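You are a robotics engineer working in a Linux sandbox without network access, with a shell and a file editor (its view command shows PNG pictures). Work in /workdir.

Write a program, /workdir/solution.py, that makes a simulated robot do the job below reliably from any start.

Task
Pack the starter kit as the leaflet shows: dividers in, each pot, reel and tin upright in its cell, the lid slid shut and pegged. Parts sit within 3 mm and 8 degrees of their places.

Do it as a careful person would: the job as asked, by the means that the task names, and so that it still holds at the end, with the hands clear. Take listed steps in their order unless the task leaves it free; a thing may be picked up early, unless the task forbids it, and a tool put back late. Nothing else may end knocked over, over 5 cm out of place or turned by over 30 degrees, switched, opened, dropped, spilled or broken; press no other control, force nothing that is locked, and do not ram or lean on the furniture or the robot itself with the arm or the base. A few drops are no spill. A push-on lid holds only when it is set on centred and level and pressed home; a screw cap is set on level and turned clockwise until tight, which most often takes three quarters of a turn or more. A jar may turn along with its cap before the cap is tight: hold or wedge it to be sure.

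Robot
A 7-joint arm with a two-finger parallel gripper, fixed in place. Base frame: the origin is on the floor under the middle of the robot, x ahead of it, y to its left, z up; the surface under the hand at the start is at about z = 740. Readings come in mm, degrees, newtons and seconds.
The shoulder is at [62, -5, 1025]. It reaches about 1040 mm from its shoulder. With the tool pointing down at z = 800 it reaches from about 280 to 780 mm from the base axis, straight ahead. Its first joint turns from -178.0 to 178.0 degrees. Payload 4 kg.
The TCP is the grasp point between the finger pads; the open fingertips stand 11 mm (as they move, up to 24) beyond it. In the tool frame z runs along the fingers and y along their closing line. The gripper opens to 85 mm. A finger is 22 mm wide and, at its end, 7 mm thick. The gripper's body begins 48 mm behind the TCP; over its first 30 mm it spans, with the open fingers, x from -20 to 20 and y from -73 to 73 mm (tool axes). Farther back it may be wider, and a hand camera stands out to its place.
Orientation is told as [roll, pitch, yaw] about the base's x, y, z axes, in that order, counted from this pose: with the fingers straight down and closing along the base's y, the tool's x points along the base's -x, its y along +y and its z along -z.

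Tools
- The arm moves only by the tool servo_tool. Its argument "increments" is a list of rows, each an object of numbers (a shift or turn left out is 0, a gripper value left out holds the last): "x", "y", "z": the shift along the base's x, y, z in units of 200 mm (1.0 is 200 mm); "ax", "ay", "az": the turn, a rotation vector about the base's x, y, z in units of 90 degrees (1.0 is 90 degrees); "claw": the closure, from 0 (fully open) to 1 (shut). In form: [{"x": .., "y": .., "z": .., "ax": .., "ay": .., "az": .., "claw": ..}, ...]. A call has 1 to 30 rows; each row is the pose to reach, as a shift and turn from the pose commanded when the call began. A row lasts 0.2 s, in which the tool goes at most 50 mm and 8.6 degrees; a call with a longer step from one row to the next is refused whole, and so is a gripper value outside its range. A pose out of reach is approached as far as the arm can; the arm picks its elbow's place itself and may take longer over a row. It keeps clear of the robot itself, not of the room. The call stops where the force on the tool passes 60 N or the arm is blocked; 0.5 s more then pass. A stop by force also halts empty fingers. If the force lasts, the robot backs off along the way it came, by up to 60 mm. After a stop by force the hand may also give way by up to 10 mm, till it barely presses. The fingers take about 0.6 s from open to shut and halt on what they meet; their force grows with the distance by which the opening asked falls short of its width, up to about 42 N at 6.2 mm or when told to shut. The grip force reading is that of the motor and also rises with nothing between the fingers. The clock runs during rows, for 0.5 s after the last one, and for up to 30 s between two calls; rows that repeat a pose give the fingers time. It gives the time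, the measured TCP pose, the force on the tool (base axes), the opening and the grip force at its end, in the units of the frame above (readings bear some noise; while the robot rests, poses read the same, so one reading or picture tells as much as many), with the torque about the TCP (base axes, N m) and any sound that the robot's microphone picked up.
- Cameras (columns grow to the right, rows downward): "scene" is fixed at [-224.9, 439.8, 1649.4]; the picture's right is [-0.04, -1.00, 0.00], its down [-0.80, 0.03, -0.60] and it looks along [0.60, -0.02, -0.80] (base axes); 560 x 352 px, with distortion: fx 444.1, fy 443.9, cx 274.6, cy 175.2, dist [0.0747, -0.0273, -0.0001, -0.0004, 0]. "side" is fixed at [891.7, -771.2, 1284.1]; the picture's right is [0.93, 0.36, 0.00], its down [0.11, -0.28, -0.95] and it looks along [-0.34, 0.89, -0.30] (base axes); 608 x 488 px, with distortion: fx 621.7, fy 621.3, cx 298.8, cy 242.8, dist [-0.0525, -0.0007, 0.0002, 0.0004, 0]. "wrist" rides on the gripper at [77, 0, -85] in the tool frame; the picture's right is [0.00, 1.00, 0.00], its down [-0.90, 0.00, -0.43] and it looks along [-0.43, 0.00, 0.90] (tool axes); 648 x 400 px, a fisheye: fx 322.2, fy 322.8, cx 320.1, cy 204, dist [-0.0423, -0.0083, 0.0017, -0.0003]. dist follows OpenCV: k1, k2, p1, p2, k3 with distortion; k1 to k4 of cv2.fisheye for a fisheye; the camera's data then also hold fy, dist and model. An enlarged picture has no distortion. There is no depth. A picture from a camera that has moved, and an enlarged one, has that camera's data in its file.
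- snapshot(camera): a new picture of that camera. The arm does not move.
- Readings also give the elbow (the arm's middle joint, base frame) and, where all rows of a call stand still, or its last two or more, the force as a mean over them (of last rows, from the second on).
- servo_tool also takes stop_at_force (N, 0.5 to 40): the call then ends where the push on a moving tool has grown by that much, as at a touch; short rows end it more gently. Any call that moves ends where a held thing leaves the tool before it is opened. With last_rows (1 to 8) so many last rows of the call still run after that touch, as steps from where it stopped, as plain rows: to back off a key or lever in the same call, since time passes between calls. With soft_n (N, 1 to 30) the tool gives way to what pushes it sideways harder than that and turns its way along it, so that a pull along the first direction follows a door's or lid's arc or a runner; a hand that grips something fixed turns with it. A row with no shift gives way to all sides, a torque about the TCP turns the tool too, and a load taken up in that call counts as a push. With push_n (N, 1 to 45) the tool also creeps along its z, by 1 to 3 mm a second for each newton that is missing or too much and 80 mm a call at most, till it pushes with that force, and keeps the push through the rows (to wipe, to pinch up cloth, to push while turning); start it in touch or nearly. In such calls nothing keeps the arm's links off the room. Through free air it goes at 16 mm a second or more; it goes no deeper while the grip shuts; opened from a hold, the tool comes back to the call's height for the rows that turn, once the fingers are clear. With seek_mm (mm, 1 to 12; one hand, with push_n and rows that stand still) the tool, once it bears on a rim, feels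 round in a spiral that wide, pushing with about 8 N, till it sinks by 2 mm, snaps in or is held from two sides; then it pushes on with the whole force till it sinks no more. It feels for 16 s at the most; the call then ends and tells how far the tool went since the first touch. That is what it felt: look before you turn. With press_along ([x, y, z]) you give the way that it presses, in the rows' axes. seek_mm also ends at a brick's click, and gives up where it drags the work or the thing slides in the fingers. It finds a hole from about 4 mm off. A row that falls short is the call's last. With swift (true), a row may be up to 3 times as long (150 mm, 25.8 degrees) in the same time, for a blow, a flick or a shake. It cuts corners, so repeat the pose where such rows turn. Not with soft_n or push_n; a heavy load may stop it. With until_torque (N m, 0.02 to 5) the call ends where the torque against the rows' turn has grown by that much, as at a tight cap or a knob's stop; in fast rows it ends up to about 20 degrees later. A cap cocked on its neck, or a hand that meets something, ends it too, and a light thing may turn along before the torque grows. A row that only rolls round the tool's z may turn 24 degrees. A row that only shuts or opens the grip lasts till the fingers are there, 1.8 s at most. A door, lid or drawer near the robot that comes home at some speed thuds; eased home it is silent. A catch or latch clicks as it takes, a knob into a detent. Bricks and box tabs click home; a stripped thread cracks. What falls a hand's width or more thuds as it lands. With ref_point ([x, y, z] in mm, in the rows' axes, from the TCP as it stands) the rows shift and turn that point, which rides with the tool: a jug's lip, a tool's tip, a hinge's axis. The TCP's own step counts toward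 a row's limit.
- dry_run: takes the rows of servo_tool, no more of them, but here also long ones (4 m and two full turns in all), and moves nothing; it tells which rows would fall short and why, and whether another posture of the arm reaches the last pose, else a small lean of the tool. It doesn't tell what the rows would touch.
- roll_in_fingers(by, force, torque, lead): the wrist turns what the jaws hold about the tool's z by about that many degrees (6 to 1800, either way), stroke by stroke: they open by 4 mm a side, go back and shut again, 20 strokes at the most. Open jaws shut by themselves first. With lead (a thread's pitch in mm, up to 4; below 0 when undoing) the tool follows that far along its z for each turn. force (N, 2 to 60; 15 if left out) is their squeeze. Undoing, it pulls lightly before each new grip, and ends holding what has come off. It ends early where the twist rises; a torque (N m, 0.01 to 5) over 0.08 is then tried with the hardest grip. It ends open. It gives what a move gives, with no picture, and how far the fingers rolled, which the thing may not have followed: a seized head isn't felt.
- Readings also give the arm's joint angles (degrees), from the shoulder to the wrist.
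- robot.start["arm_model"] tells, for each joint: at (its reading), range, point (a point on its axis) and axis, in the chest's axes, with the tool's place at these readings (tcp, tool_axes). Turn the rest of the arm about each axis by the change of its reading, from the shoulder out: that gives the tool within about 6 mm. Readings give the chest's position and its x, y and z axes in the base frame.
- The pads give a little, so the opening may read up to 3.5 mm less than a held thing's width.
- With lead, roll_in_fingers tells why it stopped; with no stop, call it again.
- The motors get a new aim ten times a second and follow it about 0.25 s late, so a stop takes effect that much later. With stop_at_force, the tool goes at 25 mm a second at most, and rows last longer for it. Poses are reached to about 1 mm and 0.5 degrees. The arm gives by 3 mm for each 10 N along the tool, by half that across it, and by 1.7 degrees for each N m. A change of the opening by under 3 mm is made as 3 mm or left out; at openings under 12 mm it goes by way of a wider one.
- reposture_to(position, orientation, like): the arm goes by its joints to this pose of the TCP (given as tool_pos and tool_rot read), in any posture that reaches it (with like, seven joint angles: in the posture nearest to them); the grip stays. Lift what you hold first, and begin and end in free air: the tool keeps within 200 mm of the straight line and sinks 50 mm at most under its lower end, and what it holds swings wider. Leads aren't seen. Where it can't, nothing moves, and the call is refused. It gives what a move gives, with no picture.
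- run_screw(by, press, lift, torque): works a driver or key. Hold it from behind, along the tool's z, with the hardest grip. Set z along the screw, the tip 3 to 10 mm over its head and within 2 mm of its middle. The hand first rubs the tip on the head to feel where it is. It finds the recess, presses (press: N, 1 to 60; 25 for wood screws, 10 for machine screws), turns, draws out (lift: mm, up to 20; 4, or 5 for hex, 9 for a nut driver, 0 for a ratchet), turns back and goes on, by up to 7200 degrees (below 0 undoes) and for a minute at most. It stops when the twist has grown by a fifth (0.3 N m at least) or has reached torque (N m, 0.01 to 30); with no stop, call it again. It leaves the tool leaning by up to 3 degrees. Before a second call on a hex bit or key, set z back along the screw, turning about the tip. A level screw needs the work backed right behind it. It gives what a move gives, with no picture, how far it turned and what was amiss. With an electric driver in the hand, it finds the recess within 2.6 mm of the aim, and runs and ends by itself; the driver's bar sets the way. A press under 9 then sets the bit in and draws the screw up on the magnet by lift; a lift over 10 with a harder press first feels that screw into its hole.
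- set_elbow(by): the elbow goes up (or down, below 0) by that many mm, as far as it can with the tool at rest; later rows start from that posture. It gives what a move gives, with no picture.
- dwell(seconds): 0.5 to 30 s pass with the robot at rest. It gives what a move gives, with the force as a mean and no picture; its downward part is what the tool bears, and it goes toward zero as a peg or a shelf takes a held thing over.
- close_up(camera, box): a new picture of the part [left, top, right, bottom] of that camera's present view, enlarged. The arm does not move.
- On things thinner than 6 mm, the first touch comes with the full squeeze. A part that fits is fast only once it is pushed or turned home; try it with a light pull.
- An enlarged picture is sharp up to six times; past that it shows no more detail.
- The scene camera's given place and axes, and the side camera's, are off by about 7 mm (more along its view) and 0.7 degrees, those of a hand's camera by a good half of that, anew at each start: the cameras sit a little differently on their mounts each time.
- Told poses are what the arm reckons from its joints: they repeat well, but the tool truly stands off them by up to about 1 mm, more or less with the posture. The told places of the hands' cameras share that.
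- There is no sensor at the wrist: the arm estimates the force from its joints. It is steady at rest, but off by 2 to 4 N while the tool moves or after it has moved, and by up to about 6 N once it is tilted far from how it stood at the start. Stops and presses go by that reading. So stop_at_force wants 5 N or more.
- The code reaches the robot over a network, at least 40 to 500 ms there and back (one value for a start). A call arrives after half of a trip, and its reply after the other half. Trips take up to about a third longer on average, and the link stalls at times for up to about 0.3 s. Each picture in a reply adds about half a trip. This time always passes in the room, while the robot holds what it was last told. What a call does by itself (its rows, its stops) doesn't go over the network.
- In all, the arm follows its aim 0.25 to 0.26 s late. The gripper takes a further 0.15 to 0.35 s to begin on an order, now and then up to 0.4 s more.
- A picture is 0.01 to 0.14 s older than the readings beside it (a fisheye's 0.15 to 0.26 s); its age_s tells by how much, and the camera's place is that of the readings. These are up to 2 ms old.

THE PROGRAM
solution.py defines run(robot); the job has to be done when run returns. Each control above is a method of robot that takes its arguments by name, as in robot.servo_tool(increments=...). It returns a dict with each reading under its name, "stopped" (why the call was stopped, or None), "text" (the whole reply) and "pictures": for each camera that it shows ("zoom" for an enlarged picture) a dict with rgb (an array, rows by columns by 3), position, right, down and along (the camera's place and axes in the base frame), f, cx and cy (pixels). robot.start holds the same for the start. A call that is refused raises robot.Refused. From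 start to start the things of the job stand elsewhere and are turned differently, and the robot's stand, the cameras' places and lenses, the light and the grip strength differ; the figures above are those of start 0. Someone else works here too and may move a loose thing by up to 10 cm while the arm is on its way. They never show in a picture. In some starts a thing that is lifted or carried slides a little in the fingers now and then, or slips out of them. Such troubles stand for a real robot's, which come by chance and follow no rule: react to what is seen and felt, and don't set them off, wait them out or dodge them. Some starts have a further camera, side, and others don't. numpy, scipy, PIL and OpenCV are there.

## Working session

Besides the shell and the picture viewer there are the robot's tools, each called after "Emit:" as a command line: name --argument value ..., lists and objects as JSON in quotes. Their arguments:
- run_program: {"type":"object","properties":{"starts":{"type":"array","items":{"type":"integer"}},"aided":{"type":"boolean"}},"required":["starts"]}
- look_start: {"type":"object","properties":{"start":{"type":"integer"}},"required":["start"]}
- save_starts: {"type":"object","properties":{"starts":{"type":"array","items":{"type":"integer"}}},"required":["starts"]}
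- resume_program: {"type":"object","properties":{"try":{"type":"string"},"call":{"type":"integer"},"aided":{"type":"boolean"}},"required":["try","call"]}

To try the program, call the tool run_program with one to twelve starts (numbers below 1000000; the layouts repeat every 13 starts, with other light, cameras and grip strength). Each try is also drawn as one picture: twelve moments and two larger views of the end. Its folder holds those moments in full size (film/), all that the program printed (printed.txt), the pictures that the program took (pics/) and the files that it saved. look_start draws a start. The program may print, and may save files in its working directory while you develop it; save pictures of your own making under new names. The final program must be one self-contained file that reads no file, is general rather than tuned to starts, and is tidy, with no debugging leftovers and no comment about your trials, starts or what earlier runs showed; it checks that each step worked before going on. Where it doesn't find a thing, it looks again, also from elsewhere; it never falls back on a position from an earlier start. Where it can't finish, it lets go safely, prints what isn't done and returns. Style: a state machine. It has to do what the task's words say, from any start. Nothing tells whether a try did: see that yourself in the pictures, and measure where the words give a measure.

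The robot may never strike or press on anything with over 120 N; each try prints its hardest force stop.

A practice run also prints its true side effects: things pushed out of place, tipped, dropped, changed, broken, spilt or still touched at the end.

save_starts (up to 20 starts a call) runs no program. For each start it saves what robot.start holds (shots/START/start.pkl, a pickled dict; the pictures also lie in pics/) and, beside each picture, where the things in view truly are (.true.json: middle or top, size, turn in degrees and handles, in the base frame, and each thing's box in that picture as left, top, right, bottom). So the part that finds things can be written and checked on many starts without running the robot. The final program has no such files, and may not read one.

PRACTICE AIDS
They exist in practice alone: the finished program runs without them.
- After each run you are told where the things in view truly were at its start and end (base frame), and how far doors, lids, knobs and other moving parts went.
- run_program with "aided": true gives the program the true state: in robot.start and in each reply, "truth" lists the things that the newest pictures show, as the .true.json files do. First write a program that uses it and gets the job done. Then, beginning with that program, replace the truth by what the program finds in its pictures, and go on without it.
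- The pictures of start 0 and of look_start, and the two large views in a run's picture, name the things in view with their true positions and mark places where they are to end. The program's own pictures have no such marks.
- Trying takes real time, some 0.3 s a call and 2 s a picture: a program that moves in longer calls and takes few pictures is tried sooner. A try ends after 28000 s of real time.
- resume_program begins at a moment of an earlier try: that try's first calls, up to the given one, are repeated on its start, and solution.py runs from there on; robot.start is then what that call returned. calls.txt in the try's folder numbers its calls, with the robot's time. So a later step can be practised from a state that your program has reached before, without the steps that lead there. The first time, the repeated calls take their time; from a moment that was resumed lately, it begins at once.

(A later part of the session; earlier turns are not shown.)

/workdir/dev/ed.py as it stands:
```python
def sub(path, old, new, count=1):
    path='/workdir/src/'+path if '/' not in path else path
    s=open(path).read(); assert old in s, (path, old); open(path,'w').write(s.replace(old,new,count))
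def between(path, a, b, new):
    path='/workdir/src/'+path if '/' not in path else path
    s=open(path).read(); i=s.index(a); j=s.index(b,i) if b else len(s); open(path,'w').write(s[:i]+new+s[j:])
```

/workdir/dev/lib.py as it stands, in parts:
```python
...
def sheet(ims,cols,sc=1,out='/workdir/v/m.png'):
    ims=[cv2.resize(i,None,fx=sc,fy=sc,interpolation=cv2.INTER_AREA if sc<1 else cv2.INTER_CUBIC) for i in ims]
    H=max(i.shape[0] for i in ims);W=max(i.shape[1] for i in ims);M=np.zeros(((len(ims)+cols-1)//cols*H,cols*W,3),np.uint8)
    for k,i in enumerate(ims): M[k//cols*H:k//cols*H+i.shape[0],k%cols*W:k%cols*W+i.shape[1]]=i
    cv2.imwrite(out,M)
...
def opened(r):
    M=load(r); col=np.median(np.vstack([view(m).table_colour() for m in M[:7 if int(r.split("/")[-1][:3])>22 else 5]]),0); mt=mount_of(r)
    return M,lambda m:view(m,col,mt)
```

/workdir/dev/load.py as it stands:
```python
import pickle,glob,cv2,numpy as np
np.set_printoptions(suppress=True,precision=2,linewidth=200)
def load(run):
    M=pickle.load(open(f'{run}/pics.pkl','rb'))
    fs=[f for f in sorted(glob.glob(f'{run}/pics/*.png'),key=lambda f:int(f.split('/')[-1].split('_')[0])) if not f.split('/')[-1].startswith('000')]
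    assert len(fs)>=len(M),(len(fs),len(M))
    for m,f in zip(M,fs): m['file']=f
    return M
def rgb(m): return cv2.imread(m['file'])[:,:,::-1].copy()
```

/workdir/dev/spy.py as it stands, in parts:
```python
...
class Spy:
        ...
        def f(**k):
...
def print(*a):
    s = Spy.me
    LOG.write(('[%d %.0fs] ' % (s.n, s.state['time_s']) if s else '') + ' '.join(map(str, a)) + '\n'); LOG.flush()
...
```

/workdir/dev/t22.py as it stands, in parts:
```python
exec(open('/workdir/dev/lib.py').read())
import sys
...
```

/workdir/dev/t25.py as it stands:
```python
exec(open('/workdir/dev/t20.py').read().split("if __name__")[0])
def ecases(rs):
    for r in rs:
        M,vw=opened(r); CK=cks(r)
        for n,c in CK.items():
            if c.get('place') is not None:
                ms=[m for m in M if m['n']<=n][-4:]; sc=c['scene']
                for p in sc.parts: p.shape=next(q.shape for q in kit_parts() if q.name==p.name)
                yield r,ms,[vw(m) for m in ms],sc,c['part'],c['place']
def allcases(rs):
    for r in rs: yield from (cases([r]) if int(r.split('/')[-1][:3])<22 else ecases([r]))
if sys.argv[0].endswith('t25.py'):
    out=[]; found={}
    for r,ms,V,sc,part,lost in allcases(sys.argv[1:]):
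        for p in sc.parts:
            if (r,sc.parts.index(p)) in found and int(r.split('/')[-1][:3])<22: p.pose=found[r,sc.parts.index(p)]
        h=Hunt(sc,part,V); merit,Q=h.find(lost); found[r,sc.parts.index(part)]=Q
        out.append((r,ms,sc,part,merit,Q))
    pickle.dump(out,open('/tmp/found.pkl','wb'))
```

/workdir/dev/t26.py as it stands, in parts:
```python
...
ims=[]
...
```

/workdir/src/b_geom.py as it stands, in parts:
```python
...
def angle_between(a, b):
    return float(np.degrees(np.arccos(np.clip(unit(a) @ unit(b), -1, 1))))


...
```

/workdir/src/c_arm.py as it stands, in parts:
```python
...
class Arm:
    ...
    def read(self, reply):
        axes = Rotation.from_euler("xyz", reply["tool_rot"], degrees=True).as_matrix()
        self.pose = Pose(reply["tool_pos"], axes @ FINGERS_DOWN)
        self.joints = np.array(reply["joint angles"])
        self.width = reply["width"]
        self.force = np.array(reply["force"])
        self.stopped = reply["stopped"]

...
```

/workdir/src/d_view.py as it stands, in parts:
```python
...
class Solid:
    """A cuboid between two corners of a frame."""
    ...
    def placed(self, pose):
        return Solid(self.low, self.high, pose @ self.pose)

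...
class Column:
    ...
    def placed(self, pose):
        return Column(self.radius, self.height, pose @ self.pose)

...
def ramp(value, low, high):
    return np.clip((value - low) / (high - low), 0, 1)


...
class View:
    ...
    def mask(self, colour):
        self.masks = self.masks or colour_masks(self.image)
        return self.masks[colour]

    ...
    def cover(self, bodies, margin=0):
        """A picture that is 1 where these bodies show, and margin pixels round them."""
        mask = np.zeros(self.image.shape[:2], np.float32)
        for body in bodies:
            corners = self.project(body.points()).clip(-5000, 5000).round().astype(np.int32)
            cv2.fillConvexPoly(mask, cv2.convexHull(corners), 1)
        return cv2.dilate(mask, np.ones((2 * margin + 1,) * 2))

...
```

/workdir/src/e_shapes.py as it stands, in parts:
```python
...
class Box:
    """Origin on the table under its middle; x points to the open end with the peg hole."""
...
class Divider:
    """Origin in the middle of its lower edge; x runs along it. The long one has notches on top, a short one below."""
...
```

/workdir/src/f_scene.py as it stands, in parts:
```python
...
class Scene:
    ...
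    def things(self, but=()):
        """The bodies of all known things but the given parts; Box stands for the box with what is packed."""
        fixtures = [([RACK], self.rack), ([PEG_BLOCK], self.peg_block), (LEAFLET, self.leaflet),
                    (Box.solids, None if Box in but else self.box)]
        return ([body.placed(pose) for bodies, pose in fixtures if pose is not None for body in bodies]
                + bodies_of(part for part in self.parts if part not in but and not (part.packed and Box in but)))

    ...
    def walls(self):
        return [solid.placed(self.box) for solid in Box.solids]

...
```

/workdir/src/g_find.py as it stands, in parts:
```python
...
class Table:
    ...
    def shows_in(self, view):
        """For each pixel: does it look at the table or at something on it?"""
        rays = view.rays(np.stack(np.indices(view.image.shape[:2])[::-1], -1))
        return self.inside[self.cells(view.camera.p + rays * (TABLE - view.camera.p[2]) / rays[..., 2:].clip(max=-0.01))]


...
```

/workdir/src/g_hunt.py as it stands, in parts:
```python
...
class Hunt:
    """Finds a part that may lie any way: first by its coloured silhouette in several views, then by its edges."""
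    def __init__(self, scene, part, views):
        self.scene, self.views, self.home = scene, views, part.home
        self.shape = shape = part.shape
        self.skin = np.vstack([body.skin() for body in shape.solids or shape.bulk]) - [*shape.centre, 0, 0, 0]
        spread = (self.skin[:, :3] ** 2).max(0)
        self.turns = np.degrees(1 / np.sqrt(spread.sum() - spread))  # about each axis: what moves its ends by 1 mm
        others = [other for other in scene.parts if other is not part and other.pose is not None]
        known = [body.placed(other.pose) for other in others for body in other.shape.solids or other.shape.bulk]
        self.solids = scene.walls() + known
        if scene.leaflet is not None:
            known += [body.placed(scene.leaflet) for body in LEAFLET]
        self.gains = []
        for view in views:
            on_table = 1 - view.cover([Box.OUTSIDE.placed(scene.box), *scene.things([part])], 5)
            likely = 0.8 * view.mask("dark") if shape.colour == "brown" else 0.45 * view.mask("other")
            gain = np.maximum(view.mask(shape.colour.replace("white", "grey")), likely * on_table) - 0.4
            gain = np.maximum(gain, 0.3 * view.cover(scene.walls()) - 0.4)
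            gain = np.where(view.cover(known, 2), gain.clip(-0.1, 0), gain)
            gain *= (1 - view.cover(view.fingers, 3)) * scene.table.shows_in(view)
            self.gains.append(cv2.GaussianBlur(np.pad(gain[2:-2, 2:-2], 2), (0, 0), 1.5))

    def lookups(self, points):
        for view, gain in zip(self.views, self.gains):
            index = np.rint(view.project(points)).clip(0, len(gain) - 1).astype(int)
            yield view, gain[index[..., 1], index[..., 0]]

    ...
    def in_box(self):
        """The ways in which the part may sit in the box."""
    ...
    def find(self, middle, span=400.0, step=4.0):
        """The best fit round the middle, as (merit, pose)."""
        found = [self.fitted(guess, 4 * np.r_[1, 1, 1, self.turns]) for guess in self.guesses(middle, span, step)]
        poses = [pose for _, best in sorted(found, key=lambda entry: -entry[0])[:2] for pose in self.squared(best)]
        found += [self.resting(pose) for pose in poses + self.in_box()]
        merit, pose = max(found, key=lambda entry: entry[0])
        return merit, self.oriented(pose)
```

View /workdir/v/m.png

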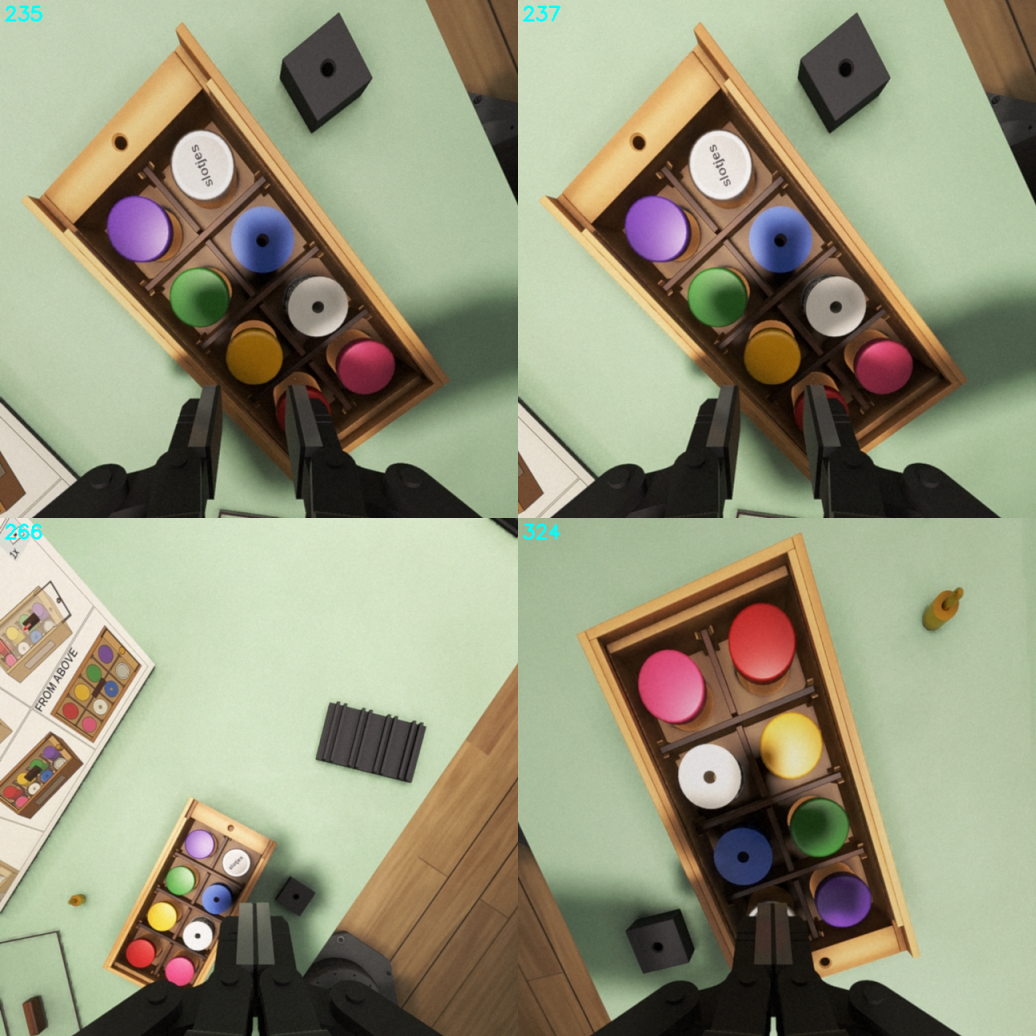

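```bash
cd /workdir && sed -n '/^class Survey/,$p' src/g_find.py; cat > dev/t29.py <<'E'
exec(open('/workdir/dev/lib.py').read())
import sys
r=sys.argv[1]; M,vw=opened(r); ims=[]
ms=[m for m in M if m['n']<=int(sys.argv[2][:-1])][-4:] if sys.argv[2].endswith('e') else [[m for m in M if m['n']<=int(n)][-1] for n in sys.argv[2:]]
for m in ms:
    im=np.clip(255*(vw(m).raw[:,:,::-1]/255.*1.15)**0.85,0,255).astype(np.uint8).copy(); cv2.putText(im,str(m['n']),(5,25),0,.8,(255,255,0),2); ims.append(im)
sheet(ims,2 if len(ims)<=4 else 3,1 if len(ims)<=2 else .7 if len(ims)<=4 else .6)
E
python dev/t29.py runs/031_start302 90e
```

```text
class Survey:
    """Finds the things on the table in a sweep of wide views, and enters them in the scene."""

    def __init__(self, scene, views, middle, shoulder):
        self.scene, self.views, self.shoulder = scene, views, shoulder
        self.chart = Chart(views, middle)
        scene.table = Table(self.chart, shoulder)
        self.chart.inside = scene.table.inside
        self.facing = heading(middle - shoulder)
        self.find_leaflet()
        self.find_box()

    def find_leaflet(self):
        template = [patch((-205, 205), (5, 60)), patch((-230, 230), (-30, -5), -1),
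                    patch((-250, -225), (0, 15), -0.2), patch((225, 250), (0, 15), -0.2)]
        (score, pose), = self.chart.find(self.chart.layer("other", 0), template, 260,
                                         self.facing - np.arange(30, 151, 2.5))
        print('leaflet %.2f' % score, pose.p, pose.yaw)  #D
        if score > 0.6:
            self.scene.leaflet = pose
        if self.scene.leaflet is not None:
            self.chart.hide([body.placed(self.scene.leaflet) for body in LEAFLET])

    def find_box(self):
        template = [frame(110, 50, 10), frame(132, 72, 15, -0.7)]
        found = self.chart.find(self.chart.layer("wood", 60), template, 175, range(0, 180, 4), 2, 150)
        guesses = [pose @ end for _, pose in found for end in ENDS]
        if self.scene.box is not None:
            guesses = [pose for pose in guesses if abs(wrap(pose.yaw - self.scene.box.yaw)) < 90] + [self.scene.box]
        pose, share = best_fit(Box, guesses, self.views, flat(10, 4))
        print('found box', [round(score, 2) for score, _ in found], '%.2f' % share, err(pose, 'kit box'))  #D
        if share < 0.3:
            raise Trouble("the box was not found")
        self.scene.move_box(pose)

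    def find_parts(self):
        """Each thing that is found is hidden from the searches that follow."""
        scene, chart = self.scene, self.chart
        for part in scene.parts:
            if not part.packed:
                part.lost_at, part.pose = part.centre if part.pose else part.lost_at, None
        chart.hide(bodies_of(scene.pots))
        self.find_pots()
        chart.hide([Box.OUTSIDE.placed(scene.box)])
        self.find_rack()
        self.find_lid()
        self.find_peg_block()
        self.find_peg()
        scene.table.account_for(chart, [Box.OUTSIDE.placed(scene.box), *scene.things()])

    def find_pots(self):
        scene, views = self.scene, self.views
        for colour in ("purple", "green", "yellow", "red", "blue", "pink", "white"):
            wanted = [part for part in scene.pots if part.shape.colour == colour and not part.packed]
            if not wanted:
                continue
            layer = self.chart.layer(colour, 41) * (scene.table.distance(self.chart.grid) > 60)
            shape, found = wanted[-1].shape, []
            for score, pose in self.chart.find(layer, [band(0, 17), band(24, 30, -0.8)], 32, count=len(wanted) + 2):
                if score > 0.15:
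                    pose, _ = locate(shape.tops[0], pose.at_height(scene.ground(pose.p)), views, flat(7))
                    found.append((score + 2 * fit(shape, pose, views, flat(0), solids=scene.walls())[1], pose))
            print('found', colour, [round(score, 2) for score, _ in found])  #D
            found = [pose for _, pose in sorted(found, key=lambda entry: -entry[0])[:len(wanted)]]
            if len(wanted) > 1:
                depths = [hole_depth(views, pose.p + 40 * Z) for pose in found] + [REEL_HOLE] * (2 - len(found))
                print('hole', np.round(depths, 2).tolist())  #D
                wanted.sort(key=lambda part: part.shape.is_reel == (depths[0] < depths[1]))
            for part, pose in zip(wanted, found):
                part.pose = pose
            self.chart.hide(bodies_of(wanted))

    def find_rack(self):
        found = self.chart.find(self.chart.layer("dark", 8), [patch((-38, 38), (-68, 68)), frame(46, 76, 10, -0.8)],
                                105, range(0, 180, 4), 2, 120)
        pose, share = best_fit(Rack, [pose for _, pose in found], self.views, flat(6, 4))
        print('found rack', [round(score, 2) for score, _ in found], '%.2f' % share, err(pose, 'divider rack'))  #D
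        if share > 0.3:
            self.scene.rack = pose
            self.chart.hide([Rack.FILLED.placed(pose)])

    def find_lid(self):
        part, chart = self.scene.lid, self.chart
        if part.packed:
            return
        template = [frame(112, 50.5, 5), patch((-22, 22), (-5, 5), 0.25), frame(100, 38, 8, -0.6), frame(122, 60, 8, -0.6)]
        found = chart.find(np.maximum(chart.layer("line", 4), chart.layer("dark", 12) * 0.5),
                           template, 150, range(0, 180, 3), 3, 60)
        fits = [locate(part.shape, pose @ end, self.views, flat(7, 3)) for _, pose in found for end in ENDS]
        scores = [share + 0.5 * amount(self.views, "brass", pose(Lid.RING + 5.5 * RIM_POINTS)) for pose, share in fits]
        pose, share = fits[np.argmax(scores)]
        print('found lid', [round(score, 2) for score, _ in found], np.round(scores, 2).tolist(), '%.2f' % share, err(pose, 'lid'), [wrap(pose.yaw - t['yaw']) for t in true('sliding')])  #D
        part.pose = pose if share > 0.35 else None
        chart.hide(bodies_of([part]))

    def find_peg_block(self):
        template = [patch((-18, 18), (-18, 18)), frame(27, 27, 8, -1.2)]
        (score, pose), = self.chart.find(self.chart.layer("dark", 20), template, 52, range(0, 90, 6))
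        print('found block %.2f' % score, err(pose, 'peg block'))  #D
        if score > 0.5:
            self.scene.peg_block = pose
            self.chart.hide([PEG_BLOCK.placed(pose)])

    def find_peg(self):
        part, chart = self.scene.peg, self.chart
        if part.packed:
            return
        lone = chart.find(chart.layer("other", 9), [band(0, 6), band(17, 28, -1.5)], 30, count=6)
        found = sorted(((score + amount(self.views, "brass", pose(9 * Z + 5 * RIM_POINTS))
                         - np.linalg.norm(pose.p - self.scene.box.p) / 800, pose) for score, pose in lone),
                       key=lambda entry: -entry[0])
        print('found peg', np.round([score for score, _ in found], 2).tolist(), [found[0][1].p - t['centre'] for t in true('locking')])  #D
        part.pose = found[0][1] @ Pose(Peg.height * Z, turn(180 * X)) if found[0][0] > 0.3 else None
```

View /workdir/v/m.png

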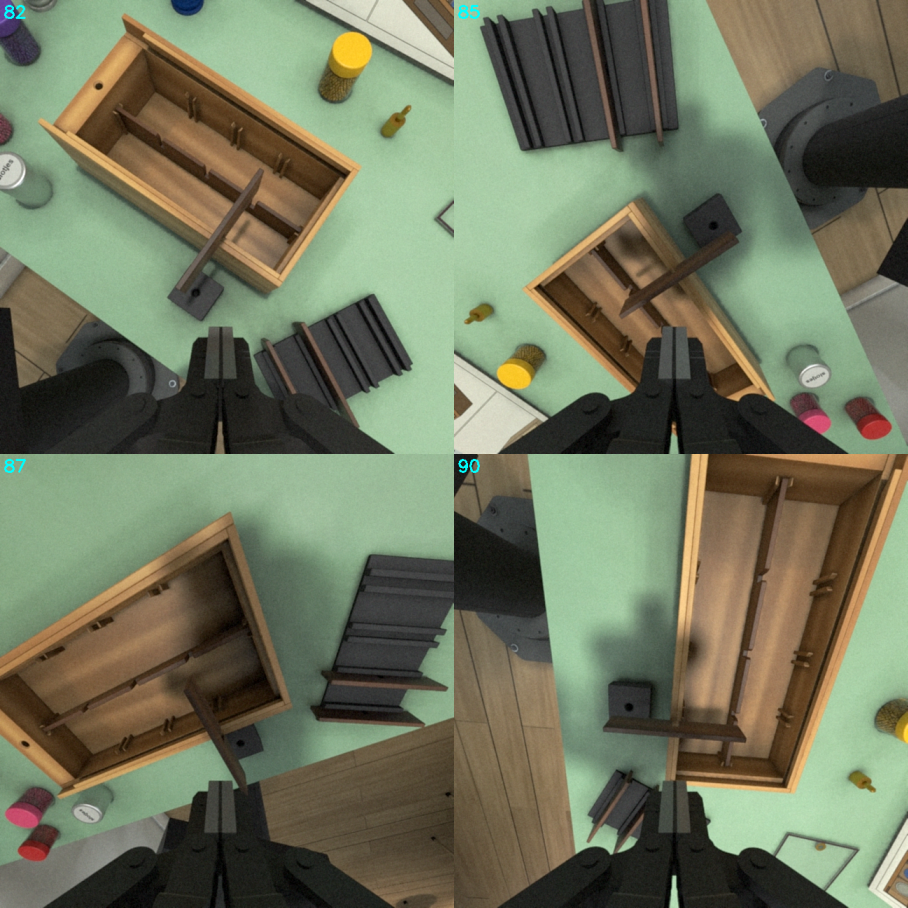

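```bash
cd /workdir && sed -n '/^def colour_\|^HUES\|^class View/,/def sees/p' src/d_view.py | grep -n "brown" ; grep -n "brown" src/d_view.py src/g_find.py; sed -n '/def mask/,/^    def [a-z_]*(self/p' src/d_view.py; cat > dev/t30.py <<'E'
exec(open('/workdir/dev/t25.py').read().split("if sys.argv")[0])
ims=[]
for a in sys.argv[1:]:
    r,k=a.split(':'); r,ms,V,sc,part,place=list(ecases(['runs/'+r]))[int(k)]
    h=Hunt(sc,part,V)
    for v,g in zip(V,h.gains):
        ims.append(cv2.resize(np.clip((g+0.4)*255,0,255).astype(np.uint8)[...,None].repeat(3,2),(324,324)))
    for v in V: ims.append(cv2.resize(np.clip(255*(v.raw[:,:,::-1]/255.*1.15)**0.85,0,255).astype(np.uint8),(324,324)))
sheet(ims,4)
E
python dev/t30.py 031_start302:0 031_start304:4
```

```text
30:    brown = (ramp(blue + 0.55 * red, -0.2, 0.05) * ramp(blue + 0.1 * red, 0.1, 0.04) * ramp(red, 0.06, 0.13)
32:    brown -= cv2.morphologyEx(cv2.blur(brown, (9, 9)), cv2.MORPH_OPEN, np.ones((75, 75)))
33:    masks["brown"] = ramp(brown, 0.15, 0.4)
src/d_view.py:132:    brown = (ramp(blue + 0.55 * red, -0.2, 0.05) * ramp(blue + 0.1 * red, 0.1, 0.04) * ramp(red, 0.06, 0.13)
src/d_view.py:134:    brown -= cv2.morphologyEx(cv2.blur(brown, (9, 9)), cv2.MORPH_OPEN, np.ones((75, 75)))
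src/d_view.py:135:    masks["brown"] = ramp(brown, 0.15, 0.4)
src/g_find.py:144:def brown_share(shape, pose, views, solids=()):
src/g_find.py:145:    """How well a divider at this pose agrees with the views: its upper face is brown up to its ends, and no farther."""
src/g_find.py:150:    inner, outer = (amount(views, "brown", pose(face + np.outer(np.r_[-x, x], X)), solids) for x in (along, beyond))
    def mask(self, colour):
        self.masks = self.masks or colour_masks(self.image)
        return self.masks[colour]

    def correct(self, mount):
```

View /workdir/v/m.png

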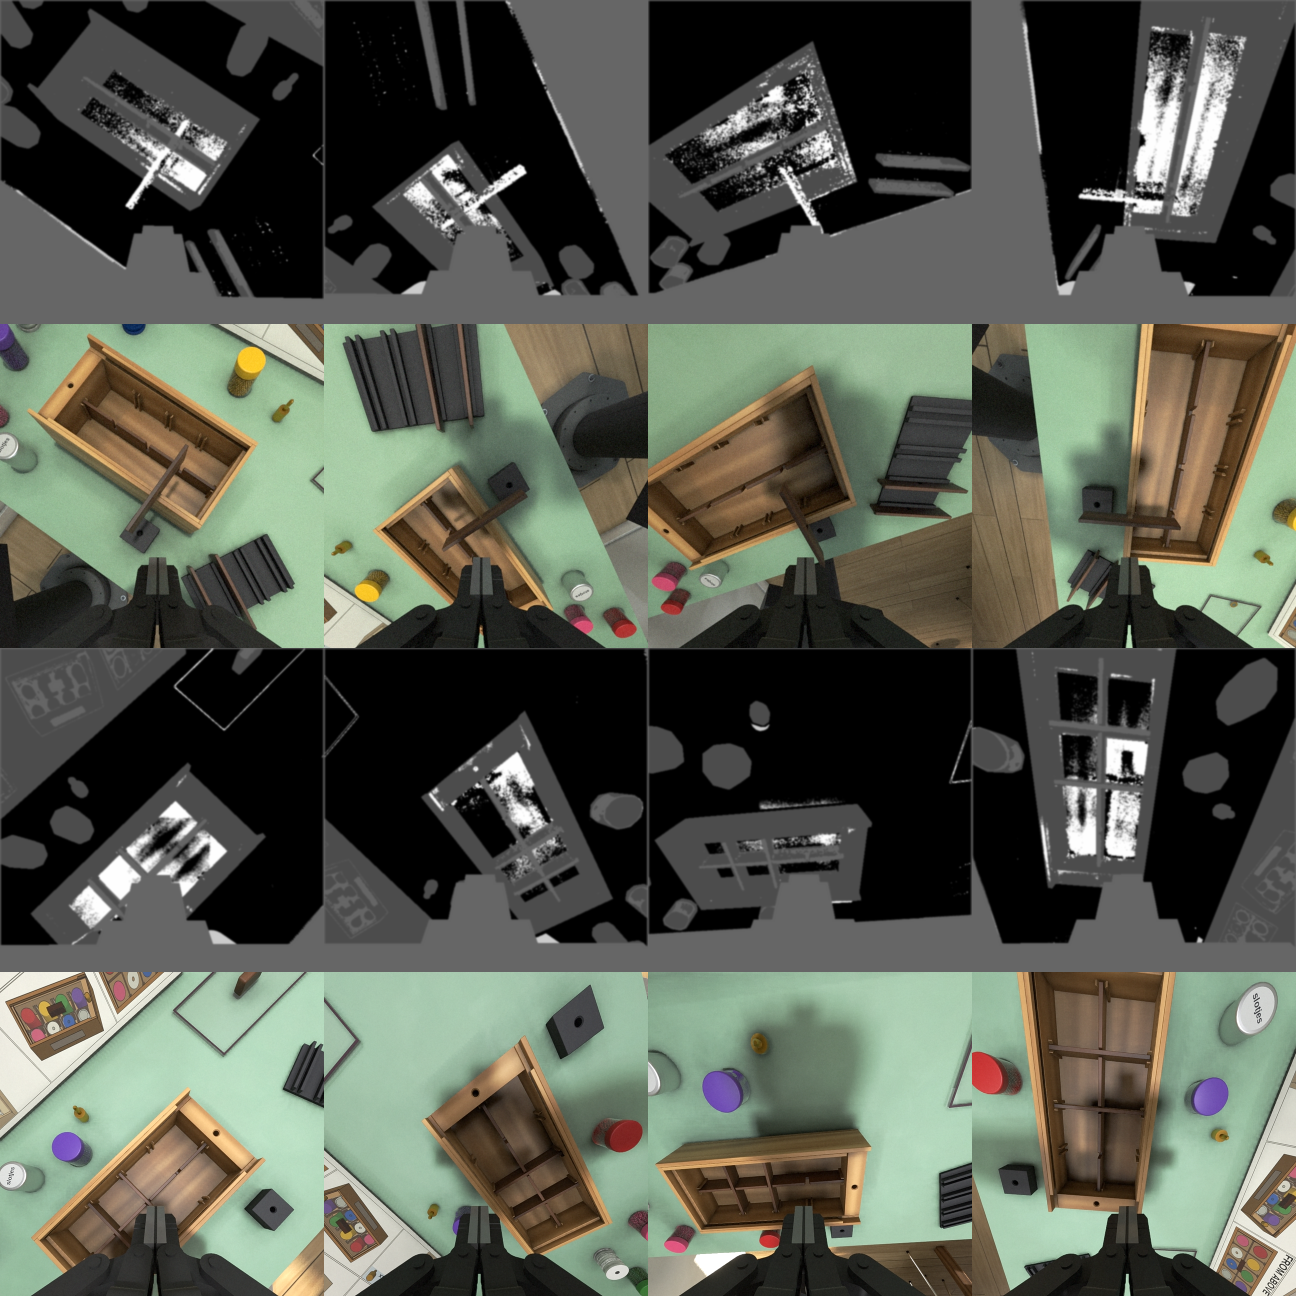

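```bash
cd /workdir && sed -n '103,137p' src/d_view.py; sed -n '/def balance/,/^    def sees/p' src/d_view.py | head -24; cat > dev/t31.py <<'E'
exec(open('/workdir/dev/t25.py').read().split("if sys.argv")[0])
F=[f for f in pickle.load(open('/tmp/found.pkl','rb')) if isinstance(f[3].shape,Divider)]
OP={}
for r,ms,sc,part,merit,Q in F:
    if not sc.in_box(Q(Divider.centre)): continue
    if r not in OP: OP[r]=opened(r)
    out=[]
    for m in ms:
        v=OP[r][1](m); grey=cv2.blur(v.image.mean(2),(3,3))
        d=v.cover([b.placed(Q) for b in part.shape.bulk])>0; walls=v.cover(sc.walls()+v.fingers,2)>0
        fl=(v.cover([Solid((-112,-52,7),(99,52,8)).placed(sc.box)])>0)&~walls
        if (d&~walls).sum()<50 or (fl&~d).sum()<50: continue
        ref=np.percentile(grey[fl],75)
        out.append('ref %3.0f d %s f %s'%(ref,(np.percentile(grey[d&~walls],[20,80])/ref).round(2),(np.percentile(grey[fl&~d&(v.mask('brown')>.5)],[10,30])/ref).round(2) if (fl&~d&(v.mask('brown')>.5)).any() else '-'))
    print(r[-2:],'%.2f'%merit,' | '.join(out))
E
python - <<'E'
import numpy as np,sys
sys.argv=['x']; src=open('/workdir/dev/t31.py').read().replace("F=[f","np.set_printoptions(precision=2)\nF=[f"); exec(src)
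E
```

```text
HUES = {"table": (-0.2, -0.18), "wood": (0.3, -0.43), "brass": (0.14, -0.7), "red": (1.0, 0.0),
        "yellow": (0.22, -1.05), "green": (-0.58, -0.66), "purple": (0.3, 0.65), "pink": (0.8, 0.34),
        "blue": (-0.45, 0.65)}


def ramp(value, low, high):
    return np.clip((value - low) / (high - low), 0, 1)


def colour_masks(image):
    """For each named colour a picture of how much each pixel has it, from 0 to 1."""
    logs = np.log(cv2.GaussianBlur(image, (0, 0), 0.8) + 6 * np.exp([GREY[0], 0, GREY[1]], dtype=np.float32))
    chroma = (logs[..., ::2] - logs[..., 1:2] - GREY).astype(np.float32)
    masks = {}
    for name, hue in HUES.items():
        size = np.hypot(*hue)
        along, across = chroma @ hue / size, np.abs(chroma @ (hue[1], -hue[0])) / size
        low, spread = (0.25 if name == "table" else 0.45), (0.25 if name == "blue" else 0.07)
        masks[name] = (ramp(along / size, low, low + 0.2) * ramp(along / size, 2.1, 1.7)
                       * ramp(across - spread * along, 0.12, 0.06))
    light = logs[..., 1] - np.median(logs[..., 1][masks["table"] >= masks["table"].max() - 0.1])
    tint = np.linalg.norm(chroma, axis=2)
    around = cv2.medianBlur((40 * light + 128).clip(0, 255).astype(np.uint8), 15) / 40 - 3.2
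    masks["table"] *= ramp(light, -1.5, -1.2)
    masks["other"] = 1 - masks["table"]
    masks["grey"] = ramp(tint, 0.24, 0.16) * ramp(light, -1.7, -1.3) * (1 - masks["table"])
    masks["white"] = ramp(tint, 0.16, 0.09) * ramp(light, -0.8, -0.4)
    masks["dark"] = ramp(light, -0.5, -0.8) * (1 - masks["table"])
    red, blue = chroma[..., 0], chroma[..., 1]
    brown = (ramp(blue + 0.55 * red, -0.2, 0.05) * ramp(blue + 0.1 * red, 0.1, 0.04) * ramp(red, 0.06, 0.13)
             * ramp(red, 0.75, 0.6) * ramp(light, 0.1, -0.2)).astype(np.float32)
    brown -= cv2.morphologyEx(cv2.blur(brown, (9, 9)), cv2.MORPH_OPEN, np.ones((75, 75)))
    masks["brown"] = ramp(brown, 0.15, 0.4)
    masks["line"] = ramp(around - light, 0.08, 0.3) * ramp(around, -1.0, -0.6)
    return {name: mask.astype(np.float32) for name, mask in masks.items()}
    def balance(self, table_colour):
        self.image /= table_colour.astype(np.float32)

    def mask(self, colour):
        self.masks = self.masks or colour_masks(self.image)
        return self.masks[colour]

    def correct(self, mount):
        self.camera = self.told.nudged(mount)

    def project(self, points, camera=None):
        local = (camera or self.camera).inv()(points)
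        return self.centre + self.focal * local[..., :2] / np.maximum(local[..., 2:], 1e-3)

    def rays(self, pixels):
        flat = (np.asarray(pixels, float) - self.centre) / self.focal
        return unit(np.concatenate([flat, np.ones_like(flat[..., :1])], -1) @ self.camera.R.T)

    def sees(self, points, solids=(), border=3):
67 1.27 ref 158 d [0.66 0.78] f [0.64 0.72] | ref 134 d [0.12 0.42] f [0.27 0.75] | ref  93 d [0.22 0.42] f [0.44 0.73] | ref 102 d [0.21 0.4 ] f [0.08 0.46]
67 1.19 ref 145 d [0.59 0.77] f [0.55 0.64] | ref  62 d [0.33 1.11] f [0.14 0.26] | ref 123 d [0.22 0.55] f [0.27 0.49] | ref 115 d [0.27 0.41] f [0.14 0.35]
68 0.91 ref 199 d [0.45 0.87] f [0.5  0.69] | ref 179 d [0.14 0.18] f [0.25 0.41] | ref 126 d [0.19 0.31] f [0.29 0.35] | ref 124 d [0.19 0.42] f [0.31 0.45]
68 1.11 ref 173 d [0.77 0.97] f [0.42 0.5 ] | ref  85 d [0.34 1.36] f [0.38 0.51] | ref 148 d [0.45 1.05] f [0.21 0.27] | ref 101 d [0.56 1.3 ] f [0.24 0.35]
69 0.94 ref 183 d [0.35 0.73] f [0.48 0.56] | ref  81 d [0.3  0.66] f [0.89 1.05] | ref 113 d [0.23 0.64] f [0.5  0.66] | ref 120 d [0.12 0.42] f [0.44 0.53]
69 1.22 ref 185 d [0.49 0.71] f [0.32 0.59] | ref 143 d [0.24 0.84] f [0.06 0.17] | ref 146 d [0.54 0.72] f [0.19 0.35] | ref 139 d [0.6  0.82] f [0.09 0.2 ]
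70 1.12 ref 155 d [0.33 0.67] f [0.6  0.69] | ref  63 d [0.43 0.87] f [0.75 1.3 ] | ref 102 d [0.37 0.84] f [0.49 0.84] | ref  96 d [0.35 0.61] f [0.49 0.52]
70 1.09 ref 136 d [0.56 0.76] f [0.62 0.71] | ref 104 d [0.22 0.39] f [0.3  0.81] | ref  63 d [0.55 1.1 ] f [0.48 0.61] | ref 104 d [0.18 0.37] f [0.32 0.43]
70 1.16 ref 132 d [0.47 0.61] f [0.55 0.69] | ref 118 d [0.5 0.7] f [0.18 0.3 ] | ref  70 d [0.27 1.18] f [0.2  0.54] | ref 101 d [0.39 1.07] f [0.1  0.28]
70 0.73 ref  95 d [0.41 0.59] f [0.44 0.53] | ref  39 d [0.58 0.89] f [0.41 0.63] | ref 114 d [0.23 0.36] f [0.24 0.33] | ref  53 d [0.56 0.78] f [0.38 0.55]
71 1.43 ref 121 d [0.73 0.82] f [0.68 0.81] | ref  90 d [0.11 0.16] f [0.56 0.9 ] | ref  70 d [0.14 0.3 ] f [0.37 0.81] | ref  82 d [0.24 0.43] f [0.42 0.59]
71 1.52 ref 118 d [0.69 0.82] f [0.68 0.78] | ref  71 d [0.14 0.3 ] f [0.18 0.55] | ref  56 d [0.25 1.1 ] f [0.19 0.35] | ref  70 d [0.21 0.68] f [0.14 0.44]
73 1.38 ref 107 d [0.5  0.87] f [0.77 0.85] | ref  67 d [0.53 0.73] f [0.73 0.75] | ref  99 d [0.51 0.7 ] f [0.55 0.76] | ref  72 d [0.51 0.66] f [0.56 0.78]
73 0.83 ref 110 d [0.24 0.92] f [0.66 0.82] | ref 109 d [0.18 0.5 ] f [0.37 0.7 ] | ref 107 d [0.14 0.52] f [0.25 0.69] | ref 133 d [0.16 0.5 ] f [0.4 0.7]
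73 1.16 ref 110 d [0.52 0.79] f [0.59 0.76] | ref  56 d [0.5  0.67] f [0.3  0.47] | ref  95 d [0.44 0.65] f [0.25 0.57] | ref  70 d [0.43 0.55] f [0.2  0.45]
```

```bash
cd /workdir && nproc && cat > /tmp/e9.py <<'E'
exec(open('/workdir/dev/ed.py').read())
between('g_hunt.py','''        self.gains = []
        for view in views:''','''    def lookups''','''        self.gains = [self.gain(view, part, known) for view in views]

    def gain(self, view, part, known):
        """A picture of how much each pixel speaks for the part being there, or against it."""
        scene, colour = self.scene, self.shape.colour
        box, walls = view.cover([Box.OUTSIDE.placed(scene.box)], 5), view.cover(scene.walls())
        on_table = (1 - box) * (1 - view.cover(scene.things([part]), 5))
        gain, likely = view.mask(colour.replace("white", "grey")), 0.45 * view.mask("other")
        if colour == "brown":
            likely, floor, grey = 0.8 * view.mask("dark"), view.cover([Box.OUTSIDE.placed(scene.box)]) > walls, view.image.mean(2)
            if floor.any():
                gain = gain * (1 - floor * ramp(grey / np.percentile(grey[floor], 75), 0.65, 0.9))
        gain = np.maximum.reduce([gain, likely * on_table, 0.3 * walls]) - 0.4
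        gain = np.where(view.cover(known, 2), gain.clip(-0.1, 0), gain)
        gain *= (1 - view.cover(view.fingers, 3)) * scene.table.shows_in(view)
        return cv2.GaussianBlur(np.pad(gain[2:-2, 2:-2], 2), (0, 0), 1.5)

''')
E
cp src/g_hunt.py /tmp/g_hunt_old.py; python /tmp/e9.py
cat > dev/t32.py <<'E'
import os; os.environ['OMP_NUM_THREADS']='1'; os.environ['OPENBLAS_NUM_THREADS']='1'
exec(open('/workdir/dev/t25.py').read().split("if sys.argv")[0])
import multiprocessing as mp
cv2.setNumThreads(0)
def one(a):
    r,ks=a; out=[]; found={}
    for k,(r,ms,V,sc,part,lost) in enumerate(allcases([r])):
        if ks and k not in ks: continue
        old=int(r.split('/')[-1][:3])<22
        for p in sc.parts:
            if old and (r,sc.parts.index(p)) in found: p.pose=found[r,sc.parts.index(p)]
        t0=time.time(); h=Hunt(sc,part,V); merit,Q=h.find(lost); found[r,sc.parts.index(part)]=Q
        c=Q(part.shape.centre) if not isinstance(part.shape,(Lid,Peg)) else Q(Z*(12 if isinstance(part.shape,Lid) else 16))
        nm={'peg':'locking','lid':'sliding'}.get(part.name,part.name.split()[0])
        ts=[t for t in ms[-1]['truth'] if nm in t['name']]; t=min(ts,key=lambda t:np.linalg.norm(c-t['centre']))
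        out.append('%s:%d %-6s m %.2f %s tilt %3.0f true %3d %s %.0fs'%(r[5:],k,part.name[:6],merit,'box' if sc.in_box(c) else '   ',angle_between(Q.R[:,2],Z),t['tilt'],(c-t['centre']).round(0),time.time()-t0))
    return out
jobs=[]
for a in sys.argv[1:]:
    r,_,ks=a.partition(':')
    for d in sorted(_g.glob('runs/'+r)): jobs+=[(d,[int(k)]) for k in ks.split(',')] if ks else [(d,None)]
with mp.Pool(os.cpu_count()) as p:
    for o in p.map(one,jobs,1): print('\n'.join(o))
E
python dev/t32.py '020*' 031_start302:0,1,3,4 031_start304:0,2,3,4,5 031_start305:0,1 031_start303:0
```

```text
2
020_start67:0 short  m 1.22     tilt   0 true   0 [-0.  1.  0.] 3s
020_start67:1 short  m 1.22 box tilt  90 true  90 [0. 1. 0.] 5s
020_start67:2 short  m 1.06 box tilt  90 true  90 [ 0.  1. -3.] 5s
020_start68:0 short  m 0.82 box tilt   0 true   0 [-0.  0.  0.] 5s
020_start68:1 short  m 1.30     tilt  90 true  90 [ 1. -0. -0.] 5s
020_start68:2 short  m 1.13 box tilt  97 true  94 [-0.  2. -3.] 5s
020_start69:0 long d m 0.75 box tilt   0 true   0 [ 31. -18.   0.] 6s
020_start69:1 short  m 1.16 box tilt  90 true  82 [104. -80. -31.] 5s
020_start69:2 short  m 1.05     tilt   0 true   0 [ 0. -1. -0.] 3s
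020_start69:3 short  m 1.47     tilt  92 true  90 [ 1. -1. -1.] 4s
020_start70:0 long d m 1.12 box tilt   0 true   0 [-1.  1. -0.] 9s
020_start70:1 short  m 1.20 box tilt  90 true   0 [ 62.  -2. -16.] 5s
020_start70:2 short  m 1.05 box tilt  90 true   0 [-38.  -0. -16.] 5s
020_start70:3 short  m 0.91 box tilt  78 true  78 [-1.  2. -0.] 6s
020_start71:0 short  m 1.27     tilt 110 true 112 [-1. -0.  2.] 4s
020_start71:1 short  m 1.34 box tilt  90 true  90 [-0.  0.  0.] 6s
020_start71:2 short  m 1.35 box tilt  90 true  90 [-0.  0.  0.] 5s
020_start73:0 long d m 1.28 box tilt  88 true  87 [0. 1. 0.] 8s
020_start73:1 short  m 0.77 box tilt   5 true  48 [ 4. 11. -5.] 5s
020_start73:2 short  m 1.13 box tilt  81 true  82 [1. 0. 0.] 5s
020_start73:3 short  m 1.40     tilt   0 true   0 [0. 0. 0.] 5s
031_start302:0 short  m 0.69 box tilt   0 true   0 [-12.   6. -55.] 5s
031_start302:1 short  m 1.19 box tilt   0 true   0 [-0. -0. -0.] 5s
031_start302:3 short  m 0.69     tilt  90 true  52 [-148.  -65.  -66.] 5s
031_start302:4 short  m 1.02 box tilt 127 true  52 [-0. -0. -0.] 6s
031_start304:0 long d m 1.48     tilt  90 true  90 [ 0. -0.  0.] 6s
031_start304:2 short  m 0.42 box tilt   0 true   0 [ 74. -75.   0.] 4s
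031_start304:3 short  m 0.44 box tilt  91 true   0 [ 85. -43.  40.] 5s
031_start304:4 short  m 0.47 box tilt   0 true   0 [ 72. -67.   0.] 5s
031_start304:5 short  m 0.49 box tilt  83 true   0 [ 87. -49.  64.] 6s
031_start305:0 short  m 1.15     tilt  90 true 112 [  2.   1. -10.] 5s
031_start305:1 short  m 1.13     tilt 105 true 112 [ 0. -0. -3.] 4s
031_start303:0 short  m 1.35     tilt  90 true  90 [-1.  0. -0.] 5s
```

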